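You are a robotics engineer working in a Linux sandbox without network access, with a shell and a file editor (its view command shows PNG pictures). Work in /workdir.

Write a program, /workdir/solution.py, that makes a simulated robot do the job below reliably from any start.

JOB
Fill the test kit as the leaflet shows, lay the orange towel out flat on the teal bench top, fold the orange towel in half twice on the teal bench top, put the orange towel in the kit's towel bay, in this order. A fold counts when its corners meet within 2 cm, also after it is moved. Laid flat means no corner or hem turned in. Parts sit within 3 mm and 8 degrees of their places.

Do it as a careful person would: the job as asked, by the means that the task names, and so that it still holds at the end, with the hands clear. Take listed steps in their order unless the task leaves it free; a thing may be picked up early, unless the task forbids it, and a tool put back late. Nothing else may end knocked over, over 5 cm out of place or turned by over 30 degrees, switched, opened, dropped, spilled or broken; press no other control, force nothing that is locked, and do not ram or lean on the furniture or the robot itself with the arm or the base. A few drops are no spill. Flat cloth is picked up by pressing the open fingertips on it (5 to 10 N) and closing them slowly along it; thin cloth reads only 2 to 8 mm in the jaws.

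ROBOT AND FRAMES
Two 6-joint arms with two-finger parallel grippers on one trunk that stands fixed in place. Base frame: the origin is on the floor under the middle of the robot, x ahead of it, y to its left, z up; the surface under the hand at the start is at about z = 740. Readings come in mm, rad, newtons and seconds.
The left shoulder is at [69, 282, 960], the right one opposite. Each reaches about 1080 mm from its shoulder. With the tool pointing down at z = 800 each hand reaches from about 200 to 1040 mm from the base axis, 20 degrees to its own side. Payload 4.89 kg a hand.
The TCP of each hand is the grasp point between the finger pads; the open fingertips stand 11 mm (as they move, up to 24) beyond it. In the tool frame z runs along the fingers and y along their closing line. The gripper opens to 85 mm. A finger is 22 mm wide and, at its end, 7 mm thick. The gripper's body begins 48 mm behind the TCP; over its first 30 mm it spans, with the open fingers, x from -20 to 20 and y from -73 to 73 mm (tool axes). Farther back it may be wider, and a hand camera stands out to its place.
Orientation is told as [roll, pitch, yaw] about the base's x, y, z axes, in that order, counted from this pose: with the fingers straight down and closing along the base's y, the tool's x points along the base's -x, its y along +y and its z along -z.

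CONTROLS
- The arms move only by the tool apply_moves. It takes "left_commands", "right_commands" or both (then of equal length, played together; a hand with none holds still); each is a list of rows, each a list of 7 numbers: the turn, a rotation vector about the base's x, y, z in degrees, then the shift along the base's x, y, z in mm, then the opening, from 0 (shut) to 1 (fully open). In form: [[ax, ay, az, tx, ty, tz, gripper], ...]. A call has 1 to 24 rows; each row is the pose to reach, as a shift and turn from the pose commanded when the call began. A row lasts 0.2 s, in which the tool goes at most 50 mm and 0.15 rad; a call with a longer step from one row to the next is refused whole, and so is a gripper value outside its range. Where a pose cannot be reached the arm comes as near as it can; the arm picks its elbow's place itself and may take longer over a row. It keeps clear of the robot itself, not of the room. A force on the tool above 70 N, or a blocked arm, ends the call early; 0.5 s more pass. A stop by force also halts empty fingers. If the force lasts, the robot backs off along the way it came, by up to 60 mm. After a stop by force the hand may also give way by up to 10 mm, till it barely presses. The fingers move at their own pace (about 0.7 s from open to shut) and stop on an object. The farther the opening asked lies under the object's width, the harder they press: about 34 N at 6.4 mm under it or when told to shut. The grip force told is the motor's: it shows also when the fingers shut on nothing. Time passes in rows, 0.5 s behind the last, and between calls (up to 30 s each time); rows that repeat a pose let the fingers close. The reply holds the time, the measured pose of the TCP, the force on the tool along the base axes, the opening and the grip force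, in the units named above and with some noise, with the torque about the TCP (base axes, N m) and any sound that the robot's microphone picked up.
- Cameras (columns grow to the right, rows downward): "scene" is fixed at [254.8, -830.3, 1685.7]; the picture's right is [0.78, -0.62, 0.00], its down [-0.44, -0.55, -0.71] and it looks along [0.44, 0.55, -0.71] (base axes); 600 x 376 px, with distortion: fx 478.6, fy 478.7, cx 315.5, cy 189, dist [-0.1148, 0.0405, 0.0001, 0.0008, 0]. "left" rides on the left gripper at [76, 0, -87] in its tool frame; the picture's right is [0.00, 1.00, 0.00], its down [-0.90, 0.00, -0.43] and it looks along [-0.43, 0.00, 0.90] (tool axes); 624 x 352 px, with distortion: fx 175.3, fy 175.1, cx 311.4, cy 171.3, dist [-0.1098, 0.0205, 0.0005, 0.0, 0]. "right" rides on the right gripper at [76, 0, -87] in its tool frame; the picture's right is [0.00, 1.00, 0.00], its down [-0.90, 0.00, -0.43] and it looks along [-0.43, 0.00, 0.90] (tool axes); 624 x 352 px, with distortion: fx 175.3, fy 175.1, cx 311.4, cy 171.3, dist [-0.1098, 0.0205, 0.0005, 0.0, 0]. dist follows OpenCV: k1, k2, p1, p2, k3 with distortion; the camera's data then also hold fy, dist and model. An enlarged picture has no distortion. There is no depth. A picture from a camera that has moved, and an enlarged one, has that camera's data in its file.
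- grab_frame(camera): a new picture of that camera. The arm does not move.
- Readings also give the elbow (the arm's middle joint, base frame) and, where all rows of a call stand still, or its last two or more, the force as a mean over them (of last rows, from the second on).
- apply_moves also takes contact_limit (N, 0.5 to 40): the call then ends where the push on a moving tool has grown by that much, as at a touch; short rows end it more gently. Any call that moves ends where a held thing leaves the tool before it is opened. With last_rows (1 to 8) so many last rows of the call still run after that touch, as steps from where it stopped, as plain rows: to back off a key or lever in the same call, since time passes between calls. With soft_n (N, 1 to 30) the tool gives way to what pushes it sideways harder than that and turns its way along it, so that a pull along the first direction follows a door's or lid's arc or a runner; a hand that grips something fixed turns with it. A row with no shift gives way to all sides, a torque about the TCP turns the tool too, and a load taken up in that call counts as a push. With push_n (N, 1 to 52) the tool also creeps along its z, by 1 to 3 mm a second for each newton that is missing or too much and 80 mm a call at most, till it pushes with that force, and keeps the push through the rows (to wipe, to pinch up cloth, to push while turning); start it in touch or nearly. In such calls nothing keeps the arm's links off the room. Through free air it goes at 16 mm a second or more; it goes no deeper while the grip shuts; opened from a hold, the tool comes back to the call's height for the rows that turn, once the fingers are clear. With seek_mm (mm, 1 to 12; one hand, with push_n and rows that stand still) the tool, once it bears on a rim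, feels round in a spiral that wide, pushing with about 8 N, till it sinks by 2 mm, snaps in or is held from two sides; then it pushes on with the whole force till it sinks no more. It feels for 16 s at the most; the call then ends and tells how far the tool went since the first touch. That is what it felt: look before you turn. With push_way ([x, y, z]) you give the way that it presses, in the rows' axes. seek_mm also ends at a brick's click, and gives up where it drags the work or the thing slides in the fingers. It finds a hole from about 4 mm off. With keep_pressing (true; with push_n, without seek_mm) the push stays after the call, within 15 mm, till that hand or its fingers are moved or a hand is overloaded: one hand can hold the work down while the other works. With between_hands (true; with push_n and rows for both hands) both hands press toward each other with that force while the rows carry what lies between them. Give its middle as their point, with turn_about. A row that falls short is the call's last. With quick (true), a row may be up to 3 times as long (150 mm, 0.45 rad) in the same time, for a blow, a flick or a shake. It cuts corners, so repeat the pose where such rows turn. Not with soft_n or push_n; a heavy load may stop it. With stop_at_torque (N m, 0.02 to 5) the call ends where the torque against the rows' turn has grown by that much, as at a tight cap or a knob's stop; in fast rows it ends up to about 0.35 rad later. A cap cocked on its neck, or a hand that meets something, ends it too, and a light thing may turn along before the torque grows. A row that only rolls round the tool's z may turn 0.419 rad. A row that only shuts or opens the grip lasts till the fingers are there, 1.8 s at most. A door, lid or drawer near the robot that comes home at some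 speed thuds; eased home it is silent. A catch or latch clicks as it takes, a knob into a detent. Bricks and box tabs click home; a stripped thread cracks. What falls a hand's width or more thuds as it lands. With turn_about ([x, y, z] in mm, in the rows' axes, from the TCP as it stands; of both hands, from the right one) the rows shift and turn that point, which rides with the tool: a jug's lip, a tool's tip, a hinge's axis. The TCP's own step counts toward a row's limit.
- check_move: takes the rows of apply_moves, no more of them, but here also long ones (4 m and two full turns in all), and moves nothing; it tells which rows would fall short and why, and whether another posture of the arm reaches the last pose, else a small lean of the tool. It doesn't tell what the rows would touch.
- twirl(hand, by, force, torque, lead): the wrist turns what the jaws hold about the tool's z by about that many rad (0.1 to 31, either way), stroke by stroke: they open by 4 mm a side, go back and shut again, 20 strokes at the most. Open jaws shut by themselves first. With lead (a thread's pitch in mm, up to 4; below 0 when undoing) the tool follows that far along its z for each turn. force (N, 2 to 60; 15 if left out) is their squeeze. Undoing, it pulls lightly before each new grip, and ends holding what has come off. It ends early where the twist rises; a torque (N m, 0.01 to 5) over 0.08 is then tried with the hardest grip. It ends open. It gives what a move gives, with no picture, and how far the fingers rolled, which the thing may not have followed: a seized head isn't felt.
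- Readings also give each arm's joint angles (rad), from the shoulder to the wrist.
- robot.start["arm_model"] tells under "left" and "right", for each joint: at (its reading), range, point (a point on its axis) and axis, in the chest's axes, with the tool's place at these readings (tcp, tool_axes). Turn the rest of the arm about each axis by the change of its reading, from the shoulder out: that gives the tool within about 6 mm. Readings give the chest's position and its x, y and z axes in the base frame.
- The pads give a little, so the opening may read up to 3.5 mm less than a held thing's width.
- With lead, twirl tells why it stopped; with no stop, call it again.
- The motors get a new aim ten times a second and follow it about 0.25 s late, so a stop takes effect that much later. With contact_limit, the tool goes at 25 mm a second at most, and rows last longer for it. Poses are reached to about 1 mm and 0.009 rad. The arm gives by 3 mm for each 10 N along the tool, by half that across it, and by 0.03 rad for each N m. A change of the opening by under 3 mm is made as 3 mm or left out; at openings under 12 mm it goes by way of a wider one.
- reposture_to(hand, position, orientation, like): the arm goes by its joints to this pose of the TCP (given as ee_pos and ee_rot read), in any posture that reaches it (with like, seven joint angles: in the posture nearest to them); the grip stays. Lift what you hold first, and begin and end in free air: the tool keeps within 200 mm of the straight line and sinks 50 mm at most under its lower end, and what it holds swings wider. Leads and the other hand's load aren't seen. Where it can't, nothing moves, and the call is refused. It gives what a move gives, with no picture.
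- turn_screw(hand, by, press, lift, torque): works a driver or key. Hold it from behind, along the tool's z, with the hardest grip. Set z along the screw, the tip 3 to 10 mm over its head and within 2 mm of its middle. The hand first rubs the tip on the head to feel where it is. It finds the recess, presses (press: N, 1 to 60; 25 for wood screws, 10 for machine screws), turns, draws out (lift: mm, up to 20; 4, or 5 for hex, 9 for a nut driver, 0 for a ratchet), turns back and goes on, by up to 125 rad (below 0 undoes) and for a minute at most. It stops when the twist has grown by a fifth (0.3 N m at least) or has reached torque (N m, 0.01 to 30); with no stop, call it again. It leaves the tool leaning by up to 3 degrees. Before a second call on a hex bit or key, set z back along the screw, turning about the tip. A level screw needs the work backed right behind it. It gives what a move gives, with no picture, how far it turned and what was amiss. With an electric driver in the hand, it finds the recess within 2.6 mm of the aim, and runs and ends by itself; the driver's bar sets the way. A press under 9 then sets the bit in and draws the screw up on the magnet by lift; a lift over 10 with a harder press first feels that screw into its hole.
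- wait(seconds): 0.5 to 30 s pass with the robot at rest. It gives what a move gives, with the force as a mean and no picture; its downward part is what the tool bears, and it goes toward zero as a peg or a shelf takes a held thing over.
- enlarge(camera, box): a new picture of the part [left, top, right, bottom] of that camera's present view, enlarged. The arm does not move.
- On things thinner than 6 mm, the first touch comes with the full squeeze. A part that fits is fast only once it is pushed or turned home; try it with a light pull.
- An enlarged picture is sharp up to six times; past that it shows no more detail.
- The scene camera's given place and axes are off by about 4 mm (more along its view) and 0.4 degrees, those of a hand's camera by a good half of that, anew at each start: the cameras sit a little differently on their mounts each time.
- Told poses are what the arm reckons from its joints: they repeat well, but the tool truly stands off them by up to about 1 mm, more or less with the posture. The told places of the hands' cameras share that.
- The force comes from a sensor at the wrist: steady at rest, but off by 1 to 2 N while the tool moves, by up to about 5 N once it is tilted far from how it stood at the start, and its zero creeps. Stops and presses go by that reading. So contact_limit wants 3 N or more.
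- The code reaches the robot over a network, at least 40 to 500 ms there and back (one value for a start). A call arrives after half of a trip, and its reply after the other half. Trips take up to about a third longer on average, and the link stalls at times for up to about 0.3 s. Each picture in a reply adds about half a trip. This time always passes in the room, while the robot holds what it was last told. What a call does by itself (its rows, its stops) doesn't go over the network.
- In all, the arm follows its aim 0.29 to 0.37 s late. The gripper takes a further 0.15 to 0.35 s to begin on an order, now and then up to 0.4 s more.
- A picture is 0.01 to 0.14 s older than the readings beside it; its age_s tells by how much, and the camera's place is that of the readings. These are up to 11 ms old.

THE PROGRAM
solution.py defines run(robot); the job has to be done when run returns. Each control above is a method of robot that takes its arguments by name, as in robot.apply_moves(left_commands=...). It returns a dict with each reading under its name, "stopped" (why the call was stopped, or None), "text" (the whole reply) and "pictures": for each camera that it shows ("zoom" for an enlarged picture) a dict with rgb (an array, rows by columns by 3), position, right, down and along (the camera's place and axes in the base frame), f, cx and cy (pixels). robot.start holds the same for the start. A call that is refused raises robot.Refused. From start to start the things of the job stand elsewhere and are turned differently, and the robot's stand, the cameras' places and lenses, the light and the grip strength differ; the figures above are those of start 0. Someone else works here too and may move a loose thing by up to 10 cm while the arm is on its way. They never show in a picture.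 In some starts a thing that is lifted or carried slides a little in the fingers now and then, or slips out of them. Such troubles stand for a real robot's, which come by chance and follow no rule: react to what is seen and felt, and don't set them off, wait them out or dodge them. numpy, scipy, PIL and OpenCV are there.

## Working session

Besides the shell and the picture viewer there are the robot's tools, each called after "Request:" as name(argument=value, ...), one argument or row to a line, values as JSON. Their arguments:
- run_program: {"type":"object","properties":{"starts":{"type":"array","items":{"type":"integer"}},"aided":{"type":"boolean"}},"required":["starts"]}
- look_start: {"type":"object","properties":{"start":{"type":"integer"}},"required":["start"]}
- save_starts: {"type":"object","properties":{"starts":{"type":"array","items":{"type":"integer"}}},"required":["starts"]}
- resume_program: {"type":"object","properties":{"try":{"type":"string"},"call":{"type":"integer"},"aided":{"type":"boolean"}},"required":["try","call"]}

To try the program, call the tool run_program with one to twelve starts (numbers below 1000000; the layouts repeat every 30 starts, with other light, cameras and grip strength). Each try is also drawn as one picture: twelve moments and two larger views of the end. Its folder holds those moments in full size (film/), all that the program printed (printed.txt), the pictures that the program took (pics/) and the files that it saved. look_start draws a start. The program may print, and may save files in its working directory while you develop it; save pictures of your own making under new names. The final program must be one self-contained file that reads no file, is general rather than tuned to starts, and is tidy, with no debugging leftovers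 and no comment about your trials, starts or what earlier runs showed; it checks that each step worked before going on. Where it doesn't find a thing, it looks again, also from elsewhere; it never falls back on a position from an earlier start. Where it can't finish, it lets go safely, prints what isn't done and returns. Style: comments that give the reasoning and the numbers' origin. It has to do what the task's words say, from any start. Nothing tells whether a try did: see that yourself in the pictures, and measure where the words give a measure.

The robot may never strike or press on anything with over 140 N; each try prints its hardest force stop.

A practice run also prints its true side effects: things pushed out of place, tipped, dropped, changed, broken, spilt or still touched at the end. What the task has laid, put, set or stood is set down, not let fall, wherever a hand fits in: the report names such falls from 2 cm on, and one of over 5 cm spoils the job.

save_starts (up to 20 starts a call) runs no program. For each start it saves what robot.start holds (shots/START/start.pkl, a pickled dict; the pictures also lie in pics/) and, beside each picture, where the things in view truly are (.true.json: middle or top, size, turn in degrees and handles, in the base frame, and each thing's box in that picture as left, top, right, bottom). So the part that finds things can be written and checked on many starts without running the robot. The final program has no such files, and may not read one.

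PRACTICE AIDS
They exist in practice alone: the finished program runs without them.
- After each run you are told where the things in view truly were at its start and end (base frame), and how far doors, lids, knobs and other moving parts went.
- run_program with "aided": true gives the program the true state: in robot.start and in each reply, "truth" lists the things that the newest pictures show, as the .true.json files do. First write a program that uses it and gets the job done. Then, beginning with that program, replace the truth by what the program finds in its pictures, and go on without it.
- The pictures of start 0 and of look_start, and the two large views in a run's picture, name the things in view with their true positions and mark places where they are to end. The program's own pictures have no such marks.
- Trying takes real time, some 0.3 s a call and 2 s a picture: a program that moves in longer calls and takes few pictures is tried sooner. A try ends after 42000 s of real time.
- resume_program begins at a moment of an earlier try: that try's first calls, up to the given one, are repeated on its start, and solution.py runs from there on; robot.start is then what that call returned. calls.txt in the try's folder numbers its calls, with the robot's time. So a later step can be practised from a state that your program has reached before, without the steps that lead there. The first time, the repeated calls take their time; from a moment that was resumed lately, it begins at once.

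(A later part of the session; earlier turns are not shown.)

```bash
cd /workdir && cat src/60_towel.py
```

```text
# ---------------------------------------------------------------- spreading and folding the towel

TIPS_DOWN = BENCH + tip_length(0)   # the TCP's height when the shut fingertips touch the bench
SIDES = {"left": 1.0, "right": -1.0}
HEM_INSET, HEM_PINCH, WIDE_PINCH = 37.5, 50.0, 64.0
LENGTHWISE = -90.0
OVERHANG, EDGE_LEAN, TURN_RADIUS = 28.0, 45.0, 90.0
SCOOP = [(12, -20, 76), (13, -10, 64), (9, 5, 50)]
ASIDE = (12, 15)
STOW_PATH = [(-45, 165, 45), (-48, 120, 45), (0, 82, 45), (38, 42, 42), (55, 16, 35)]


def spare_reach(hand, point):
    """How much farther out the arm could hold the tool upright: it swings about x = 60, y = +-420, its two long
    links measure 813 mm together, and the wrist adds 100 mm along the arm and 127 across."""
    most = np.hypot(np.sqrt(813.0 ** 2 - (point[2] - 718.0) ** 2) + 100.0, 127.0)
    return most - np.hypot(point[0] - 60.0, point[1] - 420.0 * SIDES[hand])


def most_yaw(hand, point):
    """The wrist turns 175 degrees from the arm's own plane, which passes 134 mm outside of the tool."""
    offset = point[:2] - (60.0, 420.0 * SIDES[hand])
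    return min(angle_of(offset) + SIDES[hand] * np.degrees(np.arcsin(134 / np.linalg.norm(offset))) + 168, 162)


def tilted(direction, angle):
    """The turn that leans an upright tool's body toward a direction."""
    return Rotation.from_rotvec(at(heading(direction + 90), 0.0) * np.radians(angle)).as_matrix()


class Hold:
    """One or two pinches on a line of the towel. turn is the direction across that line, in which they close."""

    def __init__(self, places, turn, openings, twists=None):
        self.places, self.turn, self.openings = places, turn, openings
        self.twists = twists or {h: 0.0 for h in places}
        self.hands = list(places)
        self.middle = np.mean(list(places.values()), axis=0)
        self.span = 2 * np.linalg.norm(places[self.hands[0]] - self.middle)
        # The cameras point along the line toward the right hand's end, which is away from the leaflet. Between
        # close hands there is no room for the left one.
        self.wrists = {h: -90 if h == "left" and 0 < self.span < 150 else 90 for h in places}

    def room(self):
        return min(spare_reach(h, at(p, TIPS_DOWN + 120)) for h, p in self.places.items())

    def pose(self, hand, point, height, turn, twist=0.0, lean=0.0):
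        """A hand's goal with its fingertips that high over a point, leaning toward the direction turn."""
        # check_move gave these least spans for upright hands; each degree of outward lean wins 10 mm.
        least = np.interp(turn, [-115, -90, -60, -20, 40, 90], [280, 230, 170, 105, 105, 180])
        splay = max(least - self.span, 0) / 10 if len(self.hands) == 2 else 0.0
        axes = (tilted(turn, lean) @ tilted(turn + 90 * SIDES[hand], splay)
                @ facing(min(turn + self.wrists[hand] + twist, most_yaw(hand, point))))
        return at(point, BENCH + height) - axes[:, 2] * tip_length(0), axes

    def poses(self, middle, height, turn, lean=0.0, opening=None):
        return {h: (*self.pose(h, middle + SIDES[h] * self.span / 2 * heading(turn + 90), height, turn, lean=lean),
                    opening) for h in self.hands}


class Towel:
    def __init__(self, arms, eyes, kit):
        self.arms, self.eyes, self.kit = arms, eyes, kit
        self.front = kit.case.origin[0] - 130
        self.left_edge = kit.case.origin[1] + 900
        self.last_seen = kit.case.origin + (50, 565)
        self.leading = np.zeros(2)      # the way in which the towel was last trailed
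        self.chance = np.random.default_rng(0)

    def lane(self):
        """The two ends of the stretch along which the towel is trailed: beside the case, before the leaflet."""
        x, y = self.front + 182, max(self.kit.case.origin[1] + 186, -130)
        while spare_reach("left", (x + 135, y, TIPS_DOWN + 290)) < 12 and y < 0:
            y += 5
        return np.array([x, y]), np.array([x, y + 370])

    def parked(self, hand, beside):
        side = SIDES[hand]
        return np.array([450, side * max(side * beside + 330, 330), 1050])

    def travel(self, goals):
        """Takes both hands to their goals over the things on the bench. They change places along x only while
        they are well apart along y, or the forearms would cross."""
        def apart(places):
            shift = max(280 - (places["left"][1] - places["right"][1]), 0) / 2
            return {h: places[h] + (0, SIDES[h] * shift, 0) for h in HANDS}

        raised = {h: self.arms.above(h, 850) for h in HANDS}
        legs = [{h: (place, None, None) for h, place in places.items()} for places in (raised, apart(raised))]
        legs += [{h: (place, *goals[h][1:]) for h, place in apart({h: goals[h][0] for h in HANDS}).items()}, goals]
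        return self.follow(legs)

    def observe(self):
        for _ in range(3):
            post = at(self.last_seen + (15, 0), 1080)
            hand = "right" if spare_reach("right", post) > 20 else "left"
            self.travel({h: (post if h == hand else self.parked(h, post[1]), facing(), FULL_OPENING) for h in HANDS})
            view = self.eyes.look(hand, WIDE)
            shape = find_towel(view)
            if shape is None:
                raise Unfinished("the towel is not to be seen")
            self.front = find_bench_edge(view, 180) or self.front
            self.left_edge = find_bench_edge(view, 90) or self.left_edge
            self.last_seen = shape.middle
            if shape.whole:
                break
        return shape

    def follow(self, stations, **settings):
        return self.arms.move(**{h: [station[h] for station in stations] for h in stations[0]}, **settings)

    def hover(self, hold):
        goals = {h: (*hold.pose(h, p, 90, hold.turn, hold.twists[h]), hold.openings[h]) for h, p in hold.places.items()}
        for h in set(HANDS) - set(goals):
            goals[h] = (self.parked(h, hold.middle[1] + 120 * SIDES[h]), facing(), None)
        return not self.travel(goals)

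    def holding(self, hands):
        return all(self.arms.width(h) > 0.5 for h in hands)

    def pinch(self, hold, thickness=2.0, force=8):
        """Pinches up a ridge with each hand; a hand that comes up empty tries again, wider."""
        def goal(hand, height, opening):
            return (*hold.pose(hand, hold.places[hand], height, hold.turn, hold.twists[hand]), opening)

        if not self.hover(hold):
            return False
        hands = hold.hands
        for wider in (0, 12, 22):
            openings = {h: min(hold.openings[h] + wider, FULL_OPENING - 1) for h in hands}
            heights = {h: thickness + 5 + tip_length(openings[h]) - tip_length(0) for h in hands}
            if wider:
                self.arms.grip(**openings)
            self.arms.move(**{h: goal(h, heights[h], openings[h]) for h in hands})
            parts = np.linspace(0, 1, int(max(openings.values()) / 7) + 2)
            self.arms.move(options={"push_n": force},
                           **{h: [goal(h, heights[h], openings[h] * (1 - part)) for part in parts] for h in hands})
            self.arms.move(step=12, **{h: goal(h, thickness + 18, 0) for h in hands})
            hands = [h for h in hold.hands if not self.holding([h])]
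            if not hands:
                return True
        self.let_go(hold.hands, WIDE_PINCH)
        return False

    def let_go(self, hands, opening):
        self.arms.grip(**{h: opening for h in hands})
        self.lift_off(hands)

    def lift_off(self, hands):
        self.arms.move(step=25, **{h: (self.arms.above(h, TIPS_DOWN + 75), None, None) for h in hands})

    def smooth_out(self, hold, place, turn, way, height, drag=0.0, opening=WIDE_PINCH):
        """Opens the fingers while they press: the rear one stays and pins the cloth, the front one wipes it out."""
        ahead = way * heading(turn)
        self.follow([hold.poses(place + (drag * min(k, 1) + width / 2) * ahead, height, turn, opening=width)
                     for k, width in enumerate([0, *np.linspace(0, opening, 6)])], options={"push_n": PRESS})
        self.lift_off(hold.hands)

    def set_down(self, hold, end, turn, way, floor=0.0):
        """Lands the flap that hangs out of the fingers so that it points ahead, and wipes the ridge flat."""
        ahead = self.leading = way * heading(turn)
        low = floor + 3 + max(self.arms.width(h) for h in hold.hands) / 2
        back, lean, drag = TOUCH
        path = [(0, low + 24, lean), (-back, low + lean / 8, lean)] + ([(-back, low, 0)] if lean else [])
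        self.follow([hold.poses(end + x * ahead, z, turn, -way * a) for x, z, a in path], step=15)
        self.peek("down")
        self.smooth_out(hold, end - back * ahead, turn, way, low, drag)

    # ------------------------------------------------------------ laying it flat

    def seat_at(self, shape, tip, inward):
        """Place, closing direction and opening for pinching the towel by a tip, closing roughly along inward."""
        if tip.square:
            across, along = sorted(tip.sides, key=lambda side: -side @ inward)
            return tip.place + across * HEM_INSET + along * 15, angle_of(across), HEM_PINCH
        return shape.seat(tip.place, inward, 20), angle_of(inward), WIDE_PINCH

    def hold_for(self, shape, edge):
        """The way for the two hands to take an edge by its ends, or None."""
        for tips in (edge.tips, edge.tips[::-1]):
            seats = {h: self.seat_at(shape, tip, -edge.outward) for h, tip in zip(HANDS, tips)}
            turn = wrapped(angle_of(seats["left"][0] - seats["right"][0]) - 90)
            hold = Hold({h: s[0] for h, s in seats.items()}, turn, {h: s[2] for h, s in seats.items()},
                        {h: wrapped(s[1] - turn, 180) for h, s in seats.items()})
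            if -118 < turn <= 62 and hold.room() > 10 and hold.span > 150:
                return hold
        return None

    def spread(self, hold, outward):
        """Lifts an edge, draws it taut and trails the towel down behind it."""
        if not self.pinch(hold):
            return
        way = np.sign(outward @ heading(hold.turn))
        start, end = self.lane()[::-int(way)]
        middle = (start + end) / 2
        hold.span = min(hold.span - 8, SIDE)
        stopped = self.follow([hold.poses(hold.middle + (middle - hold.middle) * (0.2 + 0.8 * part),
                                          130 + 170 * min(1.5 * part, 1), hold.turn + (LENGTHWISE - hold.turn) * part)
                               for part in (0, 0.33, 0.67, 1)], step=40)
        if not stopped and hold.span < SIDE - 10:
            stations = []
            for hold.span in np.arange(hold.span + 8, SIDE + 1, 8):
                stations.append(hold.poses(middle, 300, LENGTHWISE))
            self.follow(stations, options={"contact_limit": 3})
            left, right = (self.arms.position(h) + self.arms.axes(h)[:, 2] * tip_length(0) for h in HANDS)
            hold.span = np.linalg.norm(left - right) - 5
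        self.peek("hanging")
        self.follow([hold.poses(start, 285, LENGTHWISE), hold.poses(end - 0.04 * (end - start), 38, LENGTHWISE)], step=35)
        self.set_down(hold, end, LENGTHWISE, way)
        self.last_seen = end - 0.2 * (end - start)

    def drag(self, shape, tip):
        """Lifts the towel by one tip and trails it out to its length, within reach of both hands."""
        place, closing, opening = self.seat_at(shape, tip, unit(shape.middle - tip.place))
        hand = max(HANDS, key=lambda h: spare_reach(h, at(place, 900)))
        hold = Hold({hand: place}, wrapped(closing + 90, 180) - 90, {hand: opening})
        if not self.pinch(hold):
            return
        way = SIDES[hand]
        start, end = self.lane()[::-int(way)]
        other = "right" if hand == "left" else "left"
        self.arms.move(**{hand: (at(place, TIPS_DOWN + 220), None, None),
                          other: (self.parked(other, end[1]), None, None)})
        self.follow([hold.poses(start + part * (end - start), z, LENGTHWISE)
                     for part, z in ((-0.1 if hand == "left" else 0, 340), (0.96, 38))], step=40)
        self.set_down(hold, end, LENGTHWISE, way)
        self.last_seen = end - 0.35 * (end - start)

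    def wipe_corner(self, quad, k):
        outward = unit(quad.outward[k - 1] + quad.outward[k])
        place = quad.corners[k] - 36 * outward
        hand = max(HANDS, key=lambda h: spare_reach(h, at(place, 900)))
        hold = Hold({hand: place}, wrapped(angle_of(outward) + 90, 180) - 90, {hand: 0.0})
        if self.hover(hold):
            self.follow([hold.poses(place, 5, hold.turn)])
            self.smooth_out(hold, place, hold.turn, np.sign(outward @ heading(hold.turn)), 5, opening=50)

    def improve(self, shape, idle):
        """Takes the likeliest hem. The longer nothing has improved, the more is left to chance."""
        choices = []
        for edge in shape.edges():
            hold = self.hold_for(shape, edge) if edge.length > 170 else None
            if hold is None:
                continue
            cost = 0.8 * max(290 - edge.length, 0) + 4 * max(edge.length - 305, 0) + 1.5 * edge.bulge + 0.3 * edge.dent
            cost += sum(35 * (not tip.square) + 20 * (not tip.real) for tip in edge.tips)
            cost += sum(min(300 * shape.roughness(p, hold.turn + hold.twists[h]), 50) for h, p in hold.places.items())
            # What trailed has hung free and is likely to be a hem; the edge that led was bunched in the fingers.
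            cost += 30 * edge.outward @ self.leading + self.chance.uniform(0, 50 * idle)
            choices.append((cost, hold, edge.outward))
        if choices:
            self.spread(*min(choices, key=lambda choice: choice[0])[1:])
        else:
            self.drag(shape, max(shape.tips, key=lambda tip: 60 * tip.square + self.chance.uniform(0, 50 * idle)
                                 + np.linalg.norm(tip.place - shape.middle)))

    # ------------------------------------------------------------ folding

    def first_fold(self, quad):
        """Lifts the towel by its midline, so that it hangs doubled, and trails it down toward the robot."""
        k = np.abs(quad.outward[:2, 1]).argmax()
        left, right = sorted(quad.middles[[k, k + 2]], key=lambda end: -end[1])
        along = unit(left - right)
        hold = Hold({"left": left - 16 * along, "right": right + 16 * along}, wrapped(angle_of(along) - 90),
                    {h: HEM_PINCH for h in HANDS})
        if not self.pinch(hold):
            return False
        depth = SIDE / 2 - HEM_PINCH / 2
        start = np.array([self.front + 335, self.left_edge - 190])
        while spare_reach("right", at(start - (0, hold.span / 2), TIPS_DOWN + depth + 35)) < 15:
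            start[1] -= 5
        self.follow([hold.poses(hold.middle, depth + 35, hold.turn), hold.poses(start, depth + 35, 0)], step=25)
        self.follow([hold.poses(start - (x, 0), z, 0) for x, z in ((0, depth + 18), (125, depth - 20), (225, 25), (260, 8))],
                    step=30)
        self.arms.grip(left=26, right=26)
        self.follow([hold.poses(start - (x, 0), z, 0) for x, z in ((300, 10), (320, 78))], step=20)
        self.last_seen = start - (200, 0)
        return True

    def push_to_edge(self, quad, about_turn=False):
        """Pushes the folded towel with the open fingertips, which skim the bench, till it overhangs the left edge."""
        k = (quad.outward[:, 1] * (1 if about_turn else -1)).argmax()
        centre, first = quad.middles.mean(0), angle_of(-quad.outward[k])
        length = np.linalg.norm(quad.middles[k] - quad.middles[k - 2])
        # The fingers push with their narrow sides, 11 mm from their middles.
        behind = length / 2 + 11
        course = [(centre - 14 * heading(first), first)]
        if about_turn:
            course += [(centre + TURN_RADIUS * (heading(a - 90) - heading(first - 90)), a) for a in np.linspace(first, 90, 13)]
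        last, turn = course[-1]
        end = np.array([last[0], self.left_edge + OVERHANG - length / 2])
        course += [(last + (end - last) * part, turn + (90 - turn) * min(1.5 * part, 1)) for part in np.arange(1, 7) / 6]

        def station(middle, turn, height):
            return at(middle - behind * heading(turn), height), facing(turn), FULL_OPENING

        touch = BENCH + tip_length(FULL_OPENING)
        if self.travel({"left": station(*course[0], 850), "right": (self.parked("right", centre[1]), facing(), None)}):
            return
        self.arms.move(left=station(*course[0], touch + 7))
        self.arms.move(left=station(*course[0], touch - 5), step=2, options={"contact_limit": 3})
        # The arm gives by 0.3 mm for each newton.
        touch = self.arms.position("left")[2] + 0.3 * max(self.arms.force("left")[2], 0) + 0.2
        stations = [station(*pose, touch) for pose in course[1:]]
        while stations and self.arms.move(left=stations, step=16):
            gaps = [np.linalg.norm(place - self.arms.position("left")) for place, _, _ in stations]
            stations = stations[np.argmin(gaps) + 1:]
        self.peek("pushed")
        self.arms.move(left=[station(end - (0, 10), 90, height) for height in (touch + 3, 840)], step=25)
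        self.last_seen = end

    def jaw(self, point, height, lean, opening=0.0, turn=90.0):
        """A goal for the left hand, leaning toward turn, with the tip of its lower finger that high over a point."""
        axes = tilted(turn, lean) @ facing(turn - 90)
        across = axes[:, 1] * np.sign(axes[2, 1])
        return at(point, BENCH + height) + across * opening / 2 - axes[:, 2] * tip_length(opening), axes, opening

    def take_edge(self, quad, aside):
        """Takes all layers by the overhanging side: the lower finger comes up under them, then the upper one shuts."""
        k = quad.outward[:, 1].argmax()
        outward, turn = quad.outward[k], angle_of(quad.outward[k])
        brink = quad.middles[k] + (self.left_edge - quad.middles[k, 1]) * outward + aside * heading(turn - 90)

        def stations(path):
            return [self.jaw(brink + out * outward, z, EDGE_LEAN, width, turn) for out, z, width in path]

        if self.travel({"left": stations([(48, 70, 84)])[0], "right": (self.parked("right", brink[1]), facing(), None)}):
            return None
        self.arms.move(left=stations([(48, -15, 84)]), step=30)
        self.arms.move(left=stations([(35, -32, 84), (5, -32, 84)]), step=20, options={"contact_limit": 8})
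        self.peek("under")
        # The hem sticks to the pad, so the finger swings outward as it rises, to keep the cloth straight.
        self.arms.move(left=stations(SCOOP), step=8)
        self.peek("scooped")
        self.arms.move(left=stations([(*SCOOP[-1][:2], width) for width in (38, 26, 14, 0)]))
        self.arms.grip(left=0)
        self.peek("held")
        return (brink + SCOOP[-1][0] * outward, turn) if self.holding(["left"]) else None

    def second_fold(self, quad):
        taken = self.take_edge(quad, ASIDE[0])
        if taken is None:
            return False
        seat, turn = taken
        outward = heading(turn)
        far = seat + ((quad.middles[quad.outward[:, 1].argmin()] - seat) @ outward) * outward

        def stations(path):
            return [self.jaw(far + s * outward, z, lean, width, turn) for s, z, lean, width in path]

        self.arms.move(left=stations([(240, 58, 35, 0), (160, 118, 0.1, 0)]), step=20)
        # The lying half may have slid meanwhile; from up here its end is in plain view.
        shape = find_towel(self.eyes.look("left", [162, 40, 462, 250]), BENCH + 3)
        if shape is not None:
            offsets = turned(shape.outline - far, -turn)
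            end = offsets[(np.abs(offsets[:, 0]) < 25) & (np.abs(offsets[:, 1]) < 50), 0]
            far = far + (np.median(end) if len(end) > 40 else 0) * outward
            log('far end moved', np.median(end), len(end))
        self.arms.move(left=stations([(100, 100, -25, 0), (52, 55, -38, 0)]), step=20)
        self.peek("fold")
        self.arms.move(left=stations([(24, 12, -38, 0)]), step=20)
        self.peek("fold")
        self.arms.move(left=stations([(24, 12, -38, width) for width in (14, 24, 34)]))
        self.arms.move(left=stations([(-11, 12, -38, 34), (-26, 82, -38, 34)]), step=12)
        self.last_seen = far + SIDE / 4 * outward
        return True

    def stow(self, quad):
        taken = self.take_edge(quad, -ASIDE[1])
        if taken is None:
            return False
        seat, turn = taken
        bay, along = self.kit.case.point(BAY_MIDDLE - (ASIDE[1], 0)), 90 + self.kit.case.yaw
        self.arms.move(left=[self.jaw(seat - s * heading(turn), z, EDGE_LEAN, 0, turn) for s, z in ((35, 60), (90, 125), (110, 185))],
                       right=[(self.parked("right", bay[1]), None, None)] * 3, step=30)
        self.peek("hanging")
        self.arms.move(left=self.jaw(bay, 185, EDGE_LEAN, 0, along), step=35)
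        for s, z, lean in STOW_PATH:
            self.arms.move(left=self.jaw(bay + s * heading(along), 4 + z, lean, 0, along), step=20)
            self.peek("stow")
        end = bay + s * heading(along)
        self.arms.move(left=[self.jaw(end, 4 + z, lean, width, along) for width in (14, 26, 36)])
        self.peek("open")
        self.arms.move(left=[self.jaw(end + out * heading(along), 4 + z + up, lean, 36, along) for out, up in ((28, 12), (50, 80))], step=12)
        self.last_seen = bay
        return True
```

```bash
cd /workdir && for f in harness.py x8.py rs.py x11.py kin.py mock.py mock2.py pk.py seq.py; do echo "#### $f"; cat dev/$f; done
```

```text
#### harness.py
import time, pickle, traceback
T0=time.time()
LOG=open('log.txt','w')
np.set_printoptions(suppress=True,linewidth=200)
def log(*a): print(*a,file=LOG,flush=True)
NAMES=['blue test gauge', 'green test gauge', 'large test adapter', 'medium test adapter', 'red test gauge', 'small test adapter']
TABLE=np.array([[[508,44],[410,-153],[685,-119],[533,-139],[662,-26],[653,70]],[[652,85],[481,-119],[436,-20],[457,152],[544,-23],[346,92]],[[578,-77],[658,-162],[432,-47],[532,9],[707,-72],[604,123]],[[688,-179],[569,-178],[795,-163],[470,-295],[601,-274],[809,-110]],[[656,-119],[528,-83],[665,-196],[377,-83],[543,32],[368,-9]],[[538,10],[493,103],[639,-78],[649,118],[685,30],[793,110]],[[443,20],[623,-169],[527,-170],[568,85],[363,-100],[368,0]],[[627,0],[728,89],[414,-106],[604,115],[489,105],[430,124]],[[482,67],[659,-4],[665,105],[805,-203],[677,-151],[826,-16]],[[586,-121],[571,12],[497,-10],[500,-74],[691,-105],[705,8]],[[739,-122],[754,15],[570,-164],[523,-85],[649,-86],[582,-103]],[[337,-27],[566,-119],[515,-247],[331,-148],[481,24],[571,-254]],[[579,-103],[646,-204],[612,-289],[562,-300],[555,-189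],[697,-76]],[[505,-143],[393,-1],[409,-241],[460,-4],[665,-7],[465,-61]],[[617,-20],[806,-93],[529,-43],[538,-102],[723,-100],[653,92]],[[536,-30],[625,-132],[766,-149],[547,-272],[540,-194],[592,-256]],[[645,37],[547,-166],[770,-78],[472,-148],[534,26],[637,-92]],[[618,-99],[466,-49],[625,121],[667,24],[719,-109],[697,-37]],[[388,-112],[548,-173],[657,47],[621,-192],[659,-105],[561,-33]],[[650,-148],[760,-87],[395,-49],[513,-36],[642,13],[597,88]],[[741,-88],[602,37],[566,123],[511,-113],[580,-116],[441,-38]],[[493,3],[611,-31],[644,68],[708,-136],[784,40],[655,164]],[[451,51],[622,42],[581,139],[506,113],[417,-82],[546,-117]],[[717,43],[793,-233],[457,-136],[661,-104],[745,-140],[594,27]],[[478,-119],[703,-165],[335,-246],[360,-94],[634,53],[571,-114]],[[516,-34],[421,14],[669,67],[554,-136],[625,-67],[692,-116]],[[490,-236],[629,-215],[602,-49],[480,-32],[695,-2],[752,-232]],[[399,-154],[717,-213],[403,-291],[681,-104],[638,-20],[640,-180]],[[605,-159],[671,-67],[706,30],[495,-55],[712,-158],[566,59]],[[550,-109],[702,-125],[548,-26],[818,-73],[769,-219],[518,-220]]])
def layout(robot):
    seen={t['name']:t['centre'][:2] for t in robot.start.get('truth',[]) if t['name'] in NAMES}
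    return int(np.argmax(sum((np.linalg.norm(TABLE[:,NAMES.index(n)]-p,axis=1)<6)*1 for n,p in seen.items())+np.zeros(30)))
def brief(x):
    if isinstance(x,np.ndarray): return x.round(1).tolist() if x.size<13 else '[..]'
    if isinstance(x,(float,np.floating)): return round(float(x),2)
    if isinstance(x,dict): return {k:brief(v) for k,v in x.items()}
    if isinstance(x,(list,tuple)): return [brief(v) for v in x]
    if type(x).__name__=='Hold': return brief(x.places),round(x.turn),brief(x.twists),x.openings
    if isinstance(x,Part): return (x.kind,brief(x.place),x.turn)
    if x is None or isinstance(x,(int,str,bool,np.bool_,np.integer)): return x
    return type(x).__name__
class Spy:
    def __init__(s,r):
        s.r=r; s.start=r.start; s.n=0; s.truth=r.start.get('truth',[]); s.shots=[]; s.eyes=None; s.tag=''; s.t=0
    def __getattr__(s,k):
        f=getattr(s.r,k)
        def g(**a):
            s.n+=1; return f(**a)
        return g
    def towel(s):
        t=[t for t in s.truth if t['name']=='orange towel']
        return np.array(t[0]['own_corners'],float) if t else None
    def enlarge(s,**k):
        r=s.r.enlarge(**k); s.n+=1; s.truth=r.get('truth',[])
        t=[t for t in s.truth if t['name']=='orange towel']
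        s.shots.append(dict(n=s.n,hand=k['camera'],tag=s.tag,truth=s.truth,mount=s.eyes.mount[k['camera']],t=s.t))
        pickle.dump(s.shots,open('shots.pkl','wb'))
        log(f"  #{s.n} pic{len(s.shots)-1} {k['camera']}",*([np.array(t[0]['own_corners']).astype(int).tolist(),'open',t[0]['lies_open'],'top',t[0]['top_z']] if t else []))
        return r
    def apply_moves(s,**k):
        r=s.r.apply_moves(**k); s.n+=1; s.t=r['t']
        hs=[h for h in HANDS if h+'_commands' in k]
        odd=[l for l in r['text'].splitlines() if any(w in l.lower() for w in ('short','sound','reach','slid','slip'))]
        log(f"  #{s.n} t{r['t']} r{time.time()-T0:.0f} n{len(k[hs[0]+'_commands'])}",*[f"{a}={b}" for a,b in k.items() if 'commands' not in a],
            *[f"{h[0].upper()}{r[h+'_ee_pos']} F{r[h+'_force']} w{r[h+'_grip_width']}" for h in hs],(r['stopped'] or '')[:110],' '.join(odd)[:200])
        return r
SPY=None
def watch(cls,*names):
    for n in names:
        def make(n,f):
            def g(self,*a,**k):
                log(n,*[brief(x) for x in a],brief(k) or ''); old=SPY.tag; SPY.tag=n
                r=f(self,*a,**k); SPY.tag=old
                if r is not None: log(n,'->',brief(r))
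                return r
            setattr(cls,n,g)
        make(n,getattr(cls,n))
def rig(robot):
    global SPY
    SPY=Spy(robot); arms,eyes=Arms(SPY),Eyes(SPY); SPY.eyes=eyes
    return SPY,arms,eyes
#### x8.py
def run(robot):
    global TOUCH,PRESS,LEAN,WIPE,FOLD_PINCH,GRASP,RELEASE
    spy,arms,eyes=rig(robot); L=layout(robot); v=L%12
    watch(Towel,'observe','spread','drag','pinch','set_down','wipe_corner','first_fold','second_fold','gather','stow')
    watch(Kit,'calibrate','survey','approach','take','aim_at_pocket','insert','is_seated')
    def peek(self,tag):
        if SPY.tag!='stow': return
        old=spy.tag; spy.tag='peek '+tag; eyes.look('right',[162,40,462,250]); spy.tag=old
    Towel.peek=peek
    TOUCH=(18,0,22); PRESS=6; LEAN,WIPE=0,40; FOLD_PINCH=[50.,70.][v%2]
    GS=[(34,-7,4),(53,-7,3),(53,5,0),(24,-10,8),(72,5,0),(34,-7,8)]; RS=[(0,0,1),(-25,8,0),(25,0,0)]
    log('variant',v,'fold',FOLD_PINCH)
    def see():
        sh=T.observe(); q=Quad(sh)
        log('share',round(sh.share,3),'sides',q.lengths.round(),'blunt',q.blunt.round(1),'ragged',round(float(q.ragged),1),'front',round(T.front))
        return sh,q
    def gap():
        C=spy.towel(); return round(float(max(np.linalg.norm(a-b) for a in C for b in C)))
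    hist=[]
    try:
        arms.move(left=(np.array([480,470,1080.]),facing(),None))
        kit=Kit(arms,eyes)
        try: kit.fill()
        except Unfinished as e: print('KIT',e)
        T=Towel(arms,eyes,kit); best=0; idle=0; n=0; wipes=0; folds=0; tries=0
        while True:
            sh,q=see(); hist.append(round(float(sh.share),2))
            if folds==2 and q.measures(150,150,9): break
            if spy.t>640 or n==7: print(v,'gave up',*hist); return
            if folds==1 and q.measures(300,150,7) and tries<3:
                folds+=T.second_fold(q,[70.,76.,62.][tries]); tries+=1; hist.append('F2'); continue
            folds=tries=0
            if sh.share>0.92 and q.measures(300,300,3) and q.blunt.max()<(5 if wipes<2 else 7):
                folds+=T.first_fold(q); hist.append('F1'); best=0
            elif sh.share>0.91 and q.measures(300,300,9) and 5<=q.blunt.max()<16 and wipes<2:
                wipes+=1; hist.append('W')
                for k in np.flatnonzero(q.blunt>=5): T.wipe_corner(q,k)
            else:
                idle=0 if sh.share>best+0.03 else idle+1; best=max(best,sh.share)
                T.improve(sh,min(idle,3)); n+=1; wipes=0
        print(v,*hist,'gap',gap())
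        for t in range(3):
            GRASP=GS[(v+t*(1+v//6))%6]; RELEASE=RS[(v//6+v//2+t)%3]; log('trial',t,GRASP,RELEASE)
            last=t==2 or spy.t>600
            ok=T.stow(q) if last else T.stow(q,T.lane()[0]+(20,90))
            sh,q=see(); spy.tag='close'; eyes.look('right',[237,40,387,150])
            print(GRASP,RELEASE,ok,q.lengths.round().astype(int).tolist(),gap())
            if last or gap()>30 or not q.measures(150,150,35): break
    except Exception: log(traceback.format_exc()); print('ERR',*hist)
#### rs.py
def resumed(robot,mount,case,front,near,leading):
    global TOUCH,PRESS,T,spy,arms,eyes
    TOUCH=(18,0,22); PRESS=6
    spy,arms,eyes=rig(robot); eyes.mount['right']=np.array(mount)
    watch(Towel,'observe','spread','drag','pinch','set_down','wipe_corner','first_fold','second_fold','push_to_edge','take_edge','stow')
    def peek(self,tag,box=[162,40,462,250]):
        old=spy.tag; spy.tag='peek '+tag; eyes.look('left',box); spy.tag=old; print(tag,arms.position('left').round(),rel(),arms.width('left'))
    Towel.peek=peek
    kit=Kit(arms,eyes); kit.case=Case(*case)
    T=Towel(arms,eyes,kit); T.front=front; T.last_seen=np.array(near,float); T.leading=np.array(leading,float)
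def rel():
    C=spy.towel()
    return None if C is None else ((C-[0,0,740]).astype(int).tolist(),'gap',round(float(max(np.linalg.norm(a-b) for a in C for b in C))))
def see():
    sh=T.observe(); q=Quad(sh)
    m=('share',round(sh.share,3),'sides',q.lengths.round(),'blunt',q.blunt.round(),'rag',round(float(q.ragged)),'edge',round(T.left_edge),'over',round(q.middles[:,1].max()-T.left_edge),rel()); log(*m); print(*m)
    return sh,q
M31=[1.671,-1.407,-4.330,0.000183,0.000125,-0.001691]
#### x11.py
def run(robot):
    resumed(robot,M31,((437,-297),0),306,(497,-25),(0,-1))
    try:
        sh,q=see(); T.first_fold(q)
        for step in (T.second_fold,T.stow):
            sh,q=see()
            for n in range(2):
                T.push_to_edge(q,step==T.stow and n==0); sh,q=see()
                if q.middles[:,1].max()-T.left_edge>18: break
            if not step(q): break
        sh,q=see()
    except Exception: print(traceback.format_exc())
#### kin.py
import numpy as np
def links(hand,tcp,z):
    s=1 if hand=='left' else -1; B=np.array([60,420*s,960.]); W=tcp-242*z; d=(W-B)[:2]; r=np.linalg.norm(d)
    az=np.arctan2(d[1],d[0])+s*np.arcsin(134/r); e=np.array([np.cos(az),np.sin(az),0]); a=np.array([-np.sin(az),np.cos(az),0])
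    u=np.cross(z,a); sing=np.linalg.norm(u); u/=sing
    if u@e<0: u=-u
    P=W-100*u; q=np.array([(P-B)@e,P[2]-960]); 
    return dict(W=W,P=P,P1=P+127*s*a,spare=815-np.linalg.norm(q),sing=np.degrees(np.arcsin(sing)))
if __name__=='__main__':
    import sys; sys.path.insert(0,'/workdir/dev')
    from sheet import truth
    L=sorted({tuple(truth(s)['teal bench top'].get('top',truth(s)['teal bench top'].get('centre'))[:2]) for s in range(30)})
    print([ (l,sum(tuple(truth(s)['teal bench top'].get('top',truth(s)['teal bench top'].get('centre'))[:2])==l for s in range(30))) for l in L])
    Z=lambda l:np.array([0,-np.sin(np.radians(l)),-np.cos(np.radians(l))])
    for bx,by in L:
        bay=np.array([bx-78,by-325,0.]); out=[]
        for dy,h,l in ((-45,110,45),(-45,110,60),(0,60,45),(55,30,45),(55,15,30),(55,15,20),(55,15,0)):
            out.append(round(links('left',bay+[0,dy,744+h]-24*Z(l),Z(l))['spare']))
        g=links('left',np.array([bx-345+170,by+590+15,725])-24*Z(45),Z(45)); e=np.array([0,by+590,0])
        print(bx,by,out,'| grasp',(g['W']-e)[1:].round(),(g['P']-e)[1:].round(),(g['P1']-e)[1:].round(),round(g['sing']))
#### mock.py
"""kinematic mock: python3 dev/mock.py  (runs solution.py in /tmp/mock)"""
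import os,sys,runpy,numpy as np,cv2,pickle
from scipy.spatial.transform import Rotation as R
D=np.diag([-1.,1,-1])
class Refused(Exception): pass
class Mock:
    Refused=Refused
    def __init__(s,states,start=3):
        s.start=pickle.load(open(f'/workdir/shots/{start}/start.pkl','rb')); s.t=0; s.states=states; s.k=0
        s.p={h:np.array(s.start[h+'_ee_pos'],float) for h in('left','right')}; s.a={h:D.copy() for h in s.p}; s.w={h:85. for h in s.p}; s.held=False
    def rep(s,st=None):
        r={'t':round(s.t,1),'stopped':st,'text':''}
        for h in s.p:
            r[h+'_ee_pos']=s.p[h].round(1).tolist(); r[h+'_ee_rot']=R.from_matrix(s.a[h]@D.T).as_euler('xyz').tolist(); r[h+'_force']=[0,0,0]; r[h+'_torque']=[0,0,0]
            r[h+'_grip_width']=max(s.w[h],6.0); r[h+'_grip_force']=30 if s.w[h]<3 else 0
        return r
    def apply_moves(s,**k):
        st=None; n=set()
        for h in s.p:
            rows=k.get(h+'_commands')
            if rows is None: continue
            rows=np.array(rows,float); n.add(len(rows)); assert 1<=len(rows)<=24 and len(n)==1 and np.isfinite(rows).all()
            prev=np.zeros(7)
            for r in rows:
                turn=(R.from_rotvec(r[:3],degrees=True)*R.from_rotvec(prev[:3],degrees=True).inv()).magnitude(); d=np.linalg.norm(r[3:6]-prev[3:6])
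                if d>50 or turn>(0.419 if d==0 else 0.15): raise Refused(f'{h} {d} {turn}')
                prev=r
            if 'contact_limit' in k and len(rows)>8: prev=rows[5]; st='force'
            s.p[h]=s.p[h]+prev[3:6]; s.a[h]=R.from_rotvec(prev[:3],degrees=True).as_matrix()@s.a[h]; s.w[h]=prev[6]*85
            if 'push_n' in k: s.p[h][2]=764
            if s.p[h][2]<750: print('LOW',h,s.p[h])
        held=min(s.w.values())<2
        pass
        if s.held and not held: s.k=min(s.k+1,len(s.states)-1)
        s.held=held; s.t+=0.2*n.pop()+0.7
        return s.rep(st)
    def wait(s,seconds): return s.rep()
    def enlarge(s,camera,box):
        A=s.a[camera]; o=s.p[camera]+A@[76,0,-87]; ax=np.array([[0,1,0],[-.903,0,-.43],[-.43,0,.903]])@A.T
        z=624/(box[2]-box[0]); f=175.3*z; cx=(311.4-box[0])*z; cy=(171.3-box[1])*z; H=int((box[3]-box[1])*z)
        u,v=np.meshgrid(np.arange(624),np.arange(H)); rays=np.stack([(u-cx)/f,(v-cy)/f,np.ones(u.shape)],-1)@ax
        P=(o+rays*((742-o[2])/np.minimum(rays[...,2],-1e-3))[...,None])[...,:2].astype(np.float32)
        world=np.full((1600,1400,3),120,np.uint8); world[800-710:800+470,410:1090]=(78,130,128)
        poly=np.array(s.states[s.k],float); cv2.fillPoly(world,[(poly+(0,800)).astype(np.int32)],(205,100,30))
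        im=cv2.remap(world,P[...,0],P[...,1]+800,cv2.INTER_LINEAR)
        tr=[{'name':'orange towel','own_corners':np.c_[poly[[0]*4],[741]*4].tolist(),'lies_open':1,'top_z':742}]
        return {'truth':tr,'pictures':{'zoom':dict(rgb=im,position=o,right=ax[0],down=ax[1],along=ax[2],f=f,cx=cx,cy=cy)}}
STATES=[[(480,80),(700,70),(720,190),(470,200)],[(400,-120),(630,-120),(630,180),(400,180)],[(440,-120),(740,-120),(740,180),(440,180)],
        [(440,0),(740,0),(740,150),(440,150)],[(440,0),(590,0),(590,150),(440,150)],[(540,-120),(690,-120),(690,30),(540,30)],[(540,-120),(690,-120),(690,30),(540,30)],[(600,-515),(740,-515),(740,-375),(600,-375)]]
os.makedirs('/tmp/mock',exist_ok=True); os.chdir('/tmp/mock')
for start in map(int,sys.argv[1:] or [3]):
    g=runpy.run_path('/workdir/solution.py'); g=g['run'].__globals__
    def cal(self,*a,**k): self.case=g['Case']((536.5,-445),0)
    g['Kit'].calibrate=cal; g['Kit'].fill=cal; g['Kit'].locate_case=cal; g['Kit'].check=lambda s:None
    m=Mock(STATES,start); g['run'](m); print('mock time',round(m.t),'state',m.k)
    if os.path.exists('log.txt'): os.system('grep -A14 Traceback log.txt')
#### mock2.py
"""kinematic mock: python3 dev/mock.py  (runs solution.py in /tmp/mock)"""
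import os,sys,runpy,numpy as np,cv2,pickle
from scipy.spatial.transform import Rotation as R
D=np.diag([-1.,1,-1])
class Refused(Exception): pass
class Mock:
    Refused=Refused
    def __init__(s,states,start=3):
        s.start=pickle.load(open(f'/workdir/shots/{start}/start.pkl','rb')); s.t=0; s.states=states; s.k=0
        s.p={h:np.array(s.start[h+'_ee_pos'],float) for h in('left','right')}; s.a={h:D.copy() for h in s.p}; s.w={h:85. for h in s.p}; s.held=False
    def rep(s,st=None):
        r={'t':round(s.t,1),'stopped':st,'text':''}
        for h in s.p:
            r[h+'_ee_pos']=s.p[h].round(1).tolist(); r[h+'_ee_rot']=R.from_matrix(s.a[h]@D.T).as_euler('xyz').tolist(); r[h+'_force']=[0,0,0]; r[h+'_torque']=[0,0,0]
            r[h+'_grip_width']=max(s.w[h],6.0); r[h+'_grip_force']=30 if s.w[h]<3 else 0
        return r
    def apply_moves(s,**k):
        st=None; n=set()
        for h in s.p:
            rows=k.get(h+'_commands')
            if rows is None: continue
            rows=np.array(rows,float); n.add(len(rows)); assert 1<=len(rows)<=24 and len(n)==1 and np.isfinite(rows).all()
            prev=np.zeros(7)
            for r in rows:
                turn=(R.from_rotvec(r[:3],degrees=True)*R.from_rotvec(prev[:3],degrees=True).inv()).magnitude(); d=np.linalg.norm(r[3:6]-prev[3:6])
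                if d>50 or turn>(0.419 if d==0 else 0.15): raise Refused(f'{h} {d} {turn}')
                prev=r
            s.p[h]=s.p[h]+prev[3:6]; s.a[h]=R.from_rotvec(prev[:3],degrees=True).as_matrix()@s.a[h]; s.w[h]=prev[6]*85
            if 'push_n' in k: s.p[h][2]=764
            if s.p[h][2]<750: print('LOW',h,s.p[h])
        held=min(s.w.values())<2
        pass
        if (s.held and not held) or k.get('contact_limit')==3: s.k=min(s.k+1,len(s.states)-1)
        s.held=held; s.t+=0.2*n.pop()+0.7
        return s.rep(st)
    def wait(s,seconds): return s.rep()
    def enlarge(s,camera,box):
        A=s.a[camera]; o=s.p[camera]+A@[76,0,-87]; ax=np.array([[0,1,0],[-.903,0,-.43],[-.43,0,.903]])@A.T
        z=624/(box[2]-box[0]); f=175.3*z; cx=(311.4-box[0])*z; cy=(171.3-box[1])*z; H=int((box[3]-box[1])*z)
        u,v=np.meshgrid(np.arange(624),np.arange(H)); rays=np.stack([(u-cx)/f,(v-cy)/f,np.ones(u.shape)],-1)@ax
        P=(o+rays*((742-o[2])/np.minimum(rays[...,2],-1e-3))[...,None])[...,:2].astype(np.float32)
        world=np.full((1600,1400,3),120,np.uint8); world[800-560:800+623,306:1000]=(78,130,128)
        poly=np.array(s.states[s.k],float); cv2.fillPoly(world,[(poly+(0,800)).astype(np.int32)],(205,100,30))
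        im=cv2.remap(world,P[...,0],P[...,1]+800,cv2.INTER_LINEAR)
        tr=[{'name':'orange towel','own_corners':np.c_[poly[[0]*4],[741]*4].tolist(),'lies_open':1,'top_z':742}]
        return {'truth':tr,'pictures':{'zoom':dict(rgb=im,position=o,right=ax[0],down=ax[1],along=ax[2],f=f,cx=cx,cy=cy)}}
box=lambda a,b,c,d:[(a,c),(b,c),(b,d),(a,d)]
STATES=[box(345,640,-175,120),box(370,520,200,498),box(370,520,360,658),box(370,520,360,510),box(370,520,508,658),box(500,650,-370,-220)]
os.makedirs('/tmp/mock',exist_ok=True); os.chdir('/tmp/mock')
for start in map(int,sys.argv[1:] or [3]):
    g=runpy.run_path('/workdir/solution.py'); g=g['run'].__globals__
    def cal(self,*a,**k): self.case=g['Case']((536.5,-445),0)
    g['Kit'].calibrate=cal; g['Kit'].fill=cal; g['Kit'].locate_case=cal; g['Kit'].check=lambda s:None
    m=Mock(STATES,start); g['run'](m); print('mock time',round(m.t),'state',m.k)
    if os.path.exists('log.txt'): os.system('grep -A14 Traceback log.txt')
#### pk.py
import sys; sys.path.insert(0,'/workdir/dev')
from seq import *
ims=[]
for a in sys.argv[2:]:
    run,ps=a.split(':'); S=shots(run)
    for p in ps.split(','):
        im=cv2.imread(S[int(p)]['file']); cv2.putText(im,run.split('start')[-1]+' p'+p+' '+S[int(p)]['tag'],(4,16),0,0.55,(0,255,255),1); ims.append(im)
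mont(ims,'/workdir/out/a.png',int(sys.argv[1]),480,320)
#### seq.py
import sys,glob,pickle,re; sys.path.insert(0,'/workdir/dev')
from cam import loadpic; from lib import *; from mont import mont
def shots(run):
    S=pickle.load(open(run+'/shots.pkl','rb')); fs=sorted(glob.glob(run+'/pics/*_zoom.png'),key=lambda f:int(f.split('/')[-1].split('_')[0]))
    for s,f in zip(S,fs[-len(S):]): s['file']=f
    return S
def view(s):
    p=loadpic(s['file']); b=p['rgb'][coloured(p['rgb'],'teal')>0]
    return View(p,s['mount'],TEAL/np.median(b[::7],axis=0) if len(b)>20000 else 1.0)
def corners(s):
    t=[t for t in s['truth'] if t['name']=='orange towel']; return np.array(t[0]['own_corners'],float) if t else None
def pinches(run):
    out={}; n=0
    for l in open(run+'/log.txt'):
        m=re.match(r'\s+#\d+ pic(\d+)',l)
        if m: n=int(m[1])
        m=re.match(r'pinch \(?(\{.*?\})',l)
        if m: out.setdefault(n,[]).append(eval(m[1]))
    return out
def tile(s,P=(),half=240,size=300,label=''):
    v=view(s); C=corners(s); sh=find_towel(v)
    c=(sh.outline.min(0)+sh.outline.max(0))/2 if sh else v.place[:2]
    pl=Plan(v,c-half,c+half,742,2*half/size); im=np.ascontiguousarray(pl.rgb[::-1,:,::-1])
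    px=lambda p:(int(pl.cell(p)[0]),int(im.shape[0]-1-pl.cell(p)[1]))
    if C is not None:
        for k,p in enumerate(C): cv2.circle(im,px(p),2,(255,0,0),-1); cv2.putText(im,str(k),px(p),0,0.45,(255,255,255),1)
    for d in P:
        for h,p in d.items(): cv2.circle(im,px(np.array(p)),5,(0,255,255) if h=='left' else (0,255,0),1)
    cv2.putText(im,label,(2,12),0,0.4,(0,255,255),1)
    return im
if __name__=='__main__':
    cols=int(sys.argv[1]); ims=[]
    for run in sys.argv[2:]:
        S=shots(run); P=pinches(run); row=[]
        idx=[i for i,s in enumerate(S) if s['tag']=='observe' or (i==len(S)-1 and s['tag']=='')]
        for i,j in zip(idx,idx[1:]+[len(S)]):
            row.append(tile(S[i],sum([P.get(k,[]) for k in range(i,j)],[]),label=run.split('start')[-1]+f' p{i}'))
        while len(row)%cols: row.append(np.zeros((300,300,3),np.uint8))
        ims+=row
    mont(ims,'/workdir/out/a.png',cols,300,300)
```

```bash
cd /workdir && python3 dev/pk.py 3 runs/018_start51:3,4,5,6 runs/018_start46:23,24,25,26 runs/018_start50:5 && head -c 3500 runs/018_start51/log.txt
```

```text
variant 9 fold 70.0
  #1 t1.8 r6 n6 L[480.0, 470.0, 1079.5] F[0.3, 0.1, -0.4] w85.2  
calibrate 
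  #2 t3.1 r10 n3 R[539.9, -250.3, 1130.1] F[-0.3, 0.2, 0.0] w85.2  
  #3 pic0 right [[645, 312, 741], [699, 249, 743], [484, 272, 741], [598, 368, 747]] open 0.31 top 803.0
  #4 t5.7 r19 n8 R[508.9, -296.5, 873.7] F[-0.4, 0.1, 1.0] w85.2  
  #5 t6.8 r23 n2 R[509.0, -296.5, 873.7] F[-0.8, -0.4, 0.7] w85.2  
  #6 pic1 right [[645, 312, 741], [699, 249, 743], [484, 272, 741], [598, 368, 747]] open 0.31 top 803.0
  #7 t9.3 r32 n9 R[508.9, -296.4, 873.7] F[-0.5, 0.4, 0.1] w85.2  
  #8 pic2 right [[645, 312, 741], [699, 249, 743], [484, 272, 741], [598, 368, 747]] open 0.31 top 803.0
approach red 
survey red 
  #9 t13.5 r47 n12 R[687.6, -5.2, 1129.6] F[-0.5, 0.2, 0.6] w85.2  
  #10 pic3 right [[645, 312, 741], [699, 249, 743], [484, 272, 741], [598, 368, 747]] open 0.31 top 803.0
  #11 t16.0 r57 n4 R[767.9, -113.7, 1130.0] F[0.1, -0.3, 0.3] w85.2  
  #12 pic4 right [[645, 312, 741], [699, 249, 743], [484, 272, 741], [598, 368, 747]] open 0.31 top 803.0
  #13 t19.3 r67 n8 R[671.8, 123.9, 1128.7] F[0.1, 0.2, -0.2] w85.2  right hand out of reach, approached as far as the arm can: row 8 (row 8: joint 3 at its end (1 is at the shoulder); short by 44.0 mm and 0.0 rad)
  #14 pic5 right [[645, 312, 741], [699, 249, 743], [484, 272, 741], [598, 368, 747]] open 0.31 top 803.0
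  #15 t23.1 r81 n10 R[687.6, -293.1, 1129.9] F[0.1, -0.1, 0.4] w85.2  
  #16 pic6 right [[645, 312, 741], [699, 249, 743], [484, 272, 741], [598, 368, 747]] open 0.31 top 803.0
observe 
  #17 t26.6 r91 n9 L[602.3, 270.2, 1080.0] F[-0.3, 0.3, 0.1] w85.2 R[450.4, -330.1, 1049.9] F[0.0, 0.2, 0.0] w85.2  
  #18 pic7 left [[645, 312, 741], [699, 249, 743], [484, 272, 741], [598, 368, 747]] open 0.31 top 803.0
observe -> Shape
share 0.306 sides [129. 305. 258. 104.] blunt [ 6.2  0.8 93.3  0.9] ragged 30.8 front 406
spread ({'left': [684.3, 259.5], 'right': [493.3, 267.6]}, -92, {'left': 4.06, 'right': -11.65}, {'left': 64.0, 'right': 50.0}) [0.0, -1.0] 
pinch ({'left': [684.3, 259.5], 'right': [493.3, 267.6]}, -92, {'left': 4.06, 'right': -11.65}, {'left': 64.0, 'right': 50.0}) 
  #19 t31.2 r106 n17 L[686.2, 259.5, 853.6] F[0.3, 0.5, 0.3] w64.3 R[491.4, 268.3, 853.0] F[-0.5, 0.3, 0.7] w50.4  
  #20 t32.2 r112 n2 L[685.4, 259.2, 764.7] F[0.5, 0.3, 0.7] w64.3 R[491.8, 267.9, 768.3] F[-0.4, -0.4, 1.3] w50.4  
  #21 t43.5 r308 n11 push_n=8 L[686.4, 259.5, 765.5] F[-1.0, 0.8, 9.4] w2.0 R[492.2, 268.3, 767.1] F[-0.2, 0.2, 7.1] w2.8  
  #22 t44.8 r333 n2 L[685.7, 259.7, 780.5] F[-0.1, -0.2, -0.2] w2.0 R[491.6, 267.0, 780.1] F[-0.1, -0.2, 0.8] w2.8  
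pinch -> True
  #23 t47.8 r383 n11 L[681.4, 95.6, 1064.2] F[0.0, 0.3, 0.3] w2.0 R[494.4, 96.1, 1063.8] F[-0.5, -0.2, 0.4] w2.8  
  #24 t51.2 r433 n14 contact_limit=3 L[726.9, 95.3, 1063.6] F[-2.1, 0.0, 0.0] w2.0 R[449.6, 95.9, 1063.4] F[1.8, -0.6, 0.5] w2.8 stopped in row 14 (left hand): the force on the tool changed by as much as was asked; the commanded pose now l 
  #25 t56.5 r515 n19 L[725.1, -71.9, 802.4] F[-1.6, 0.2, 0.1] w2.0 R[451.6, -72.6, 802.5] F[0.9, 0.0, 0.5] w2.8  
set_down ({'left': [684.3, 259.5], 'right': [493.3, 267.6]}, -92, {'left': 4.06, 'right': -11.65}, {'left': 64.0, 'right': 50.0}) [588.3, -88.8] -90.0 1.0 
  #26 t57.9 r544 n4 L[724.7, -68.8, 769.1] F[-1.5, 0.0, 1.1] w2.0 R[451.8, -69.6, 768.9] F[0.8, -1.4, 2.7] w2.8  
  #27 t60.0 r577 n7 push_n=6 L[725.1, -123.2, 765.8] F[-0.3, 0.2, 0.0] w64.3 R[451.1, -123.1, 767.0] F[-0.9, 0.
```

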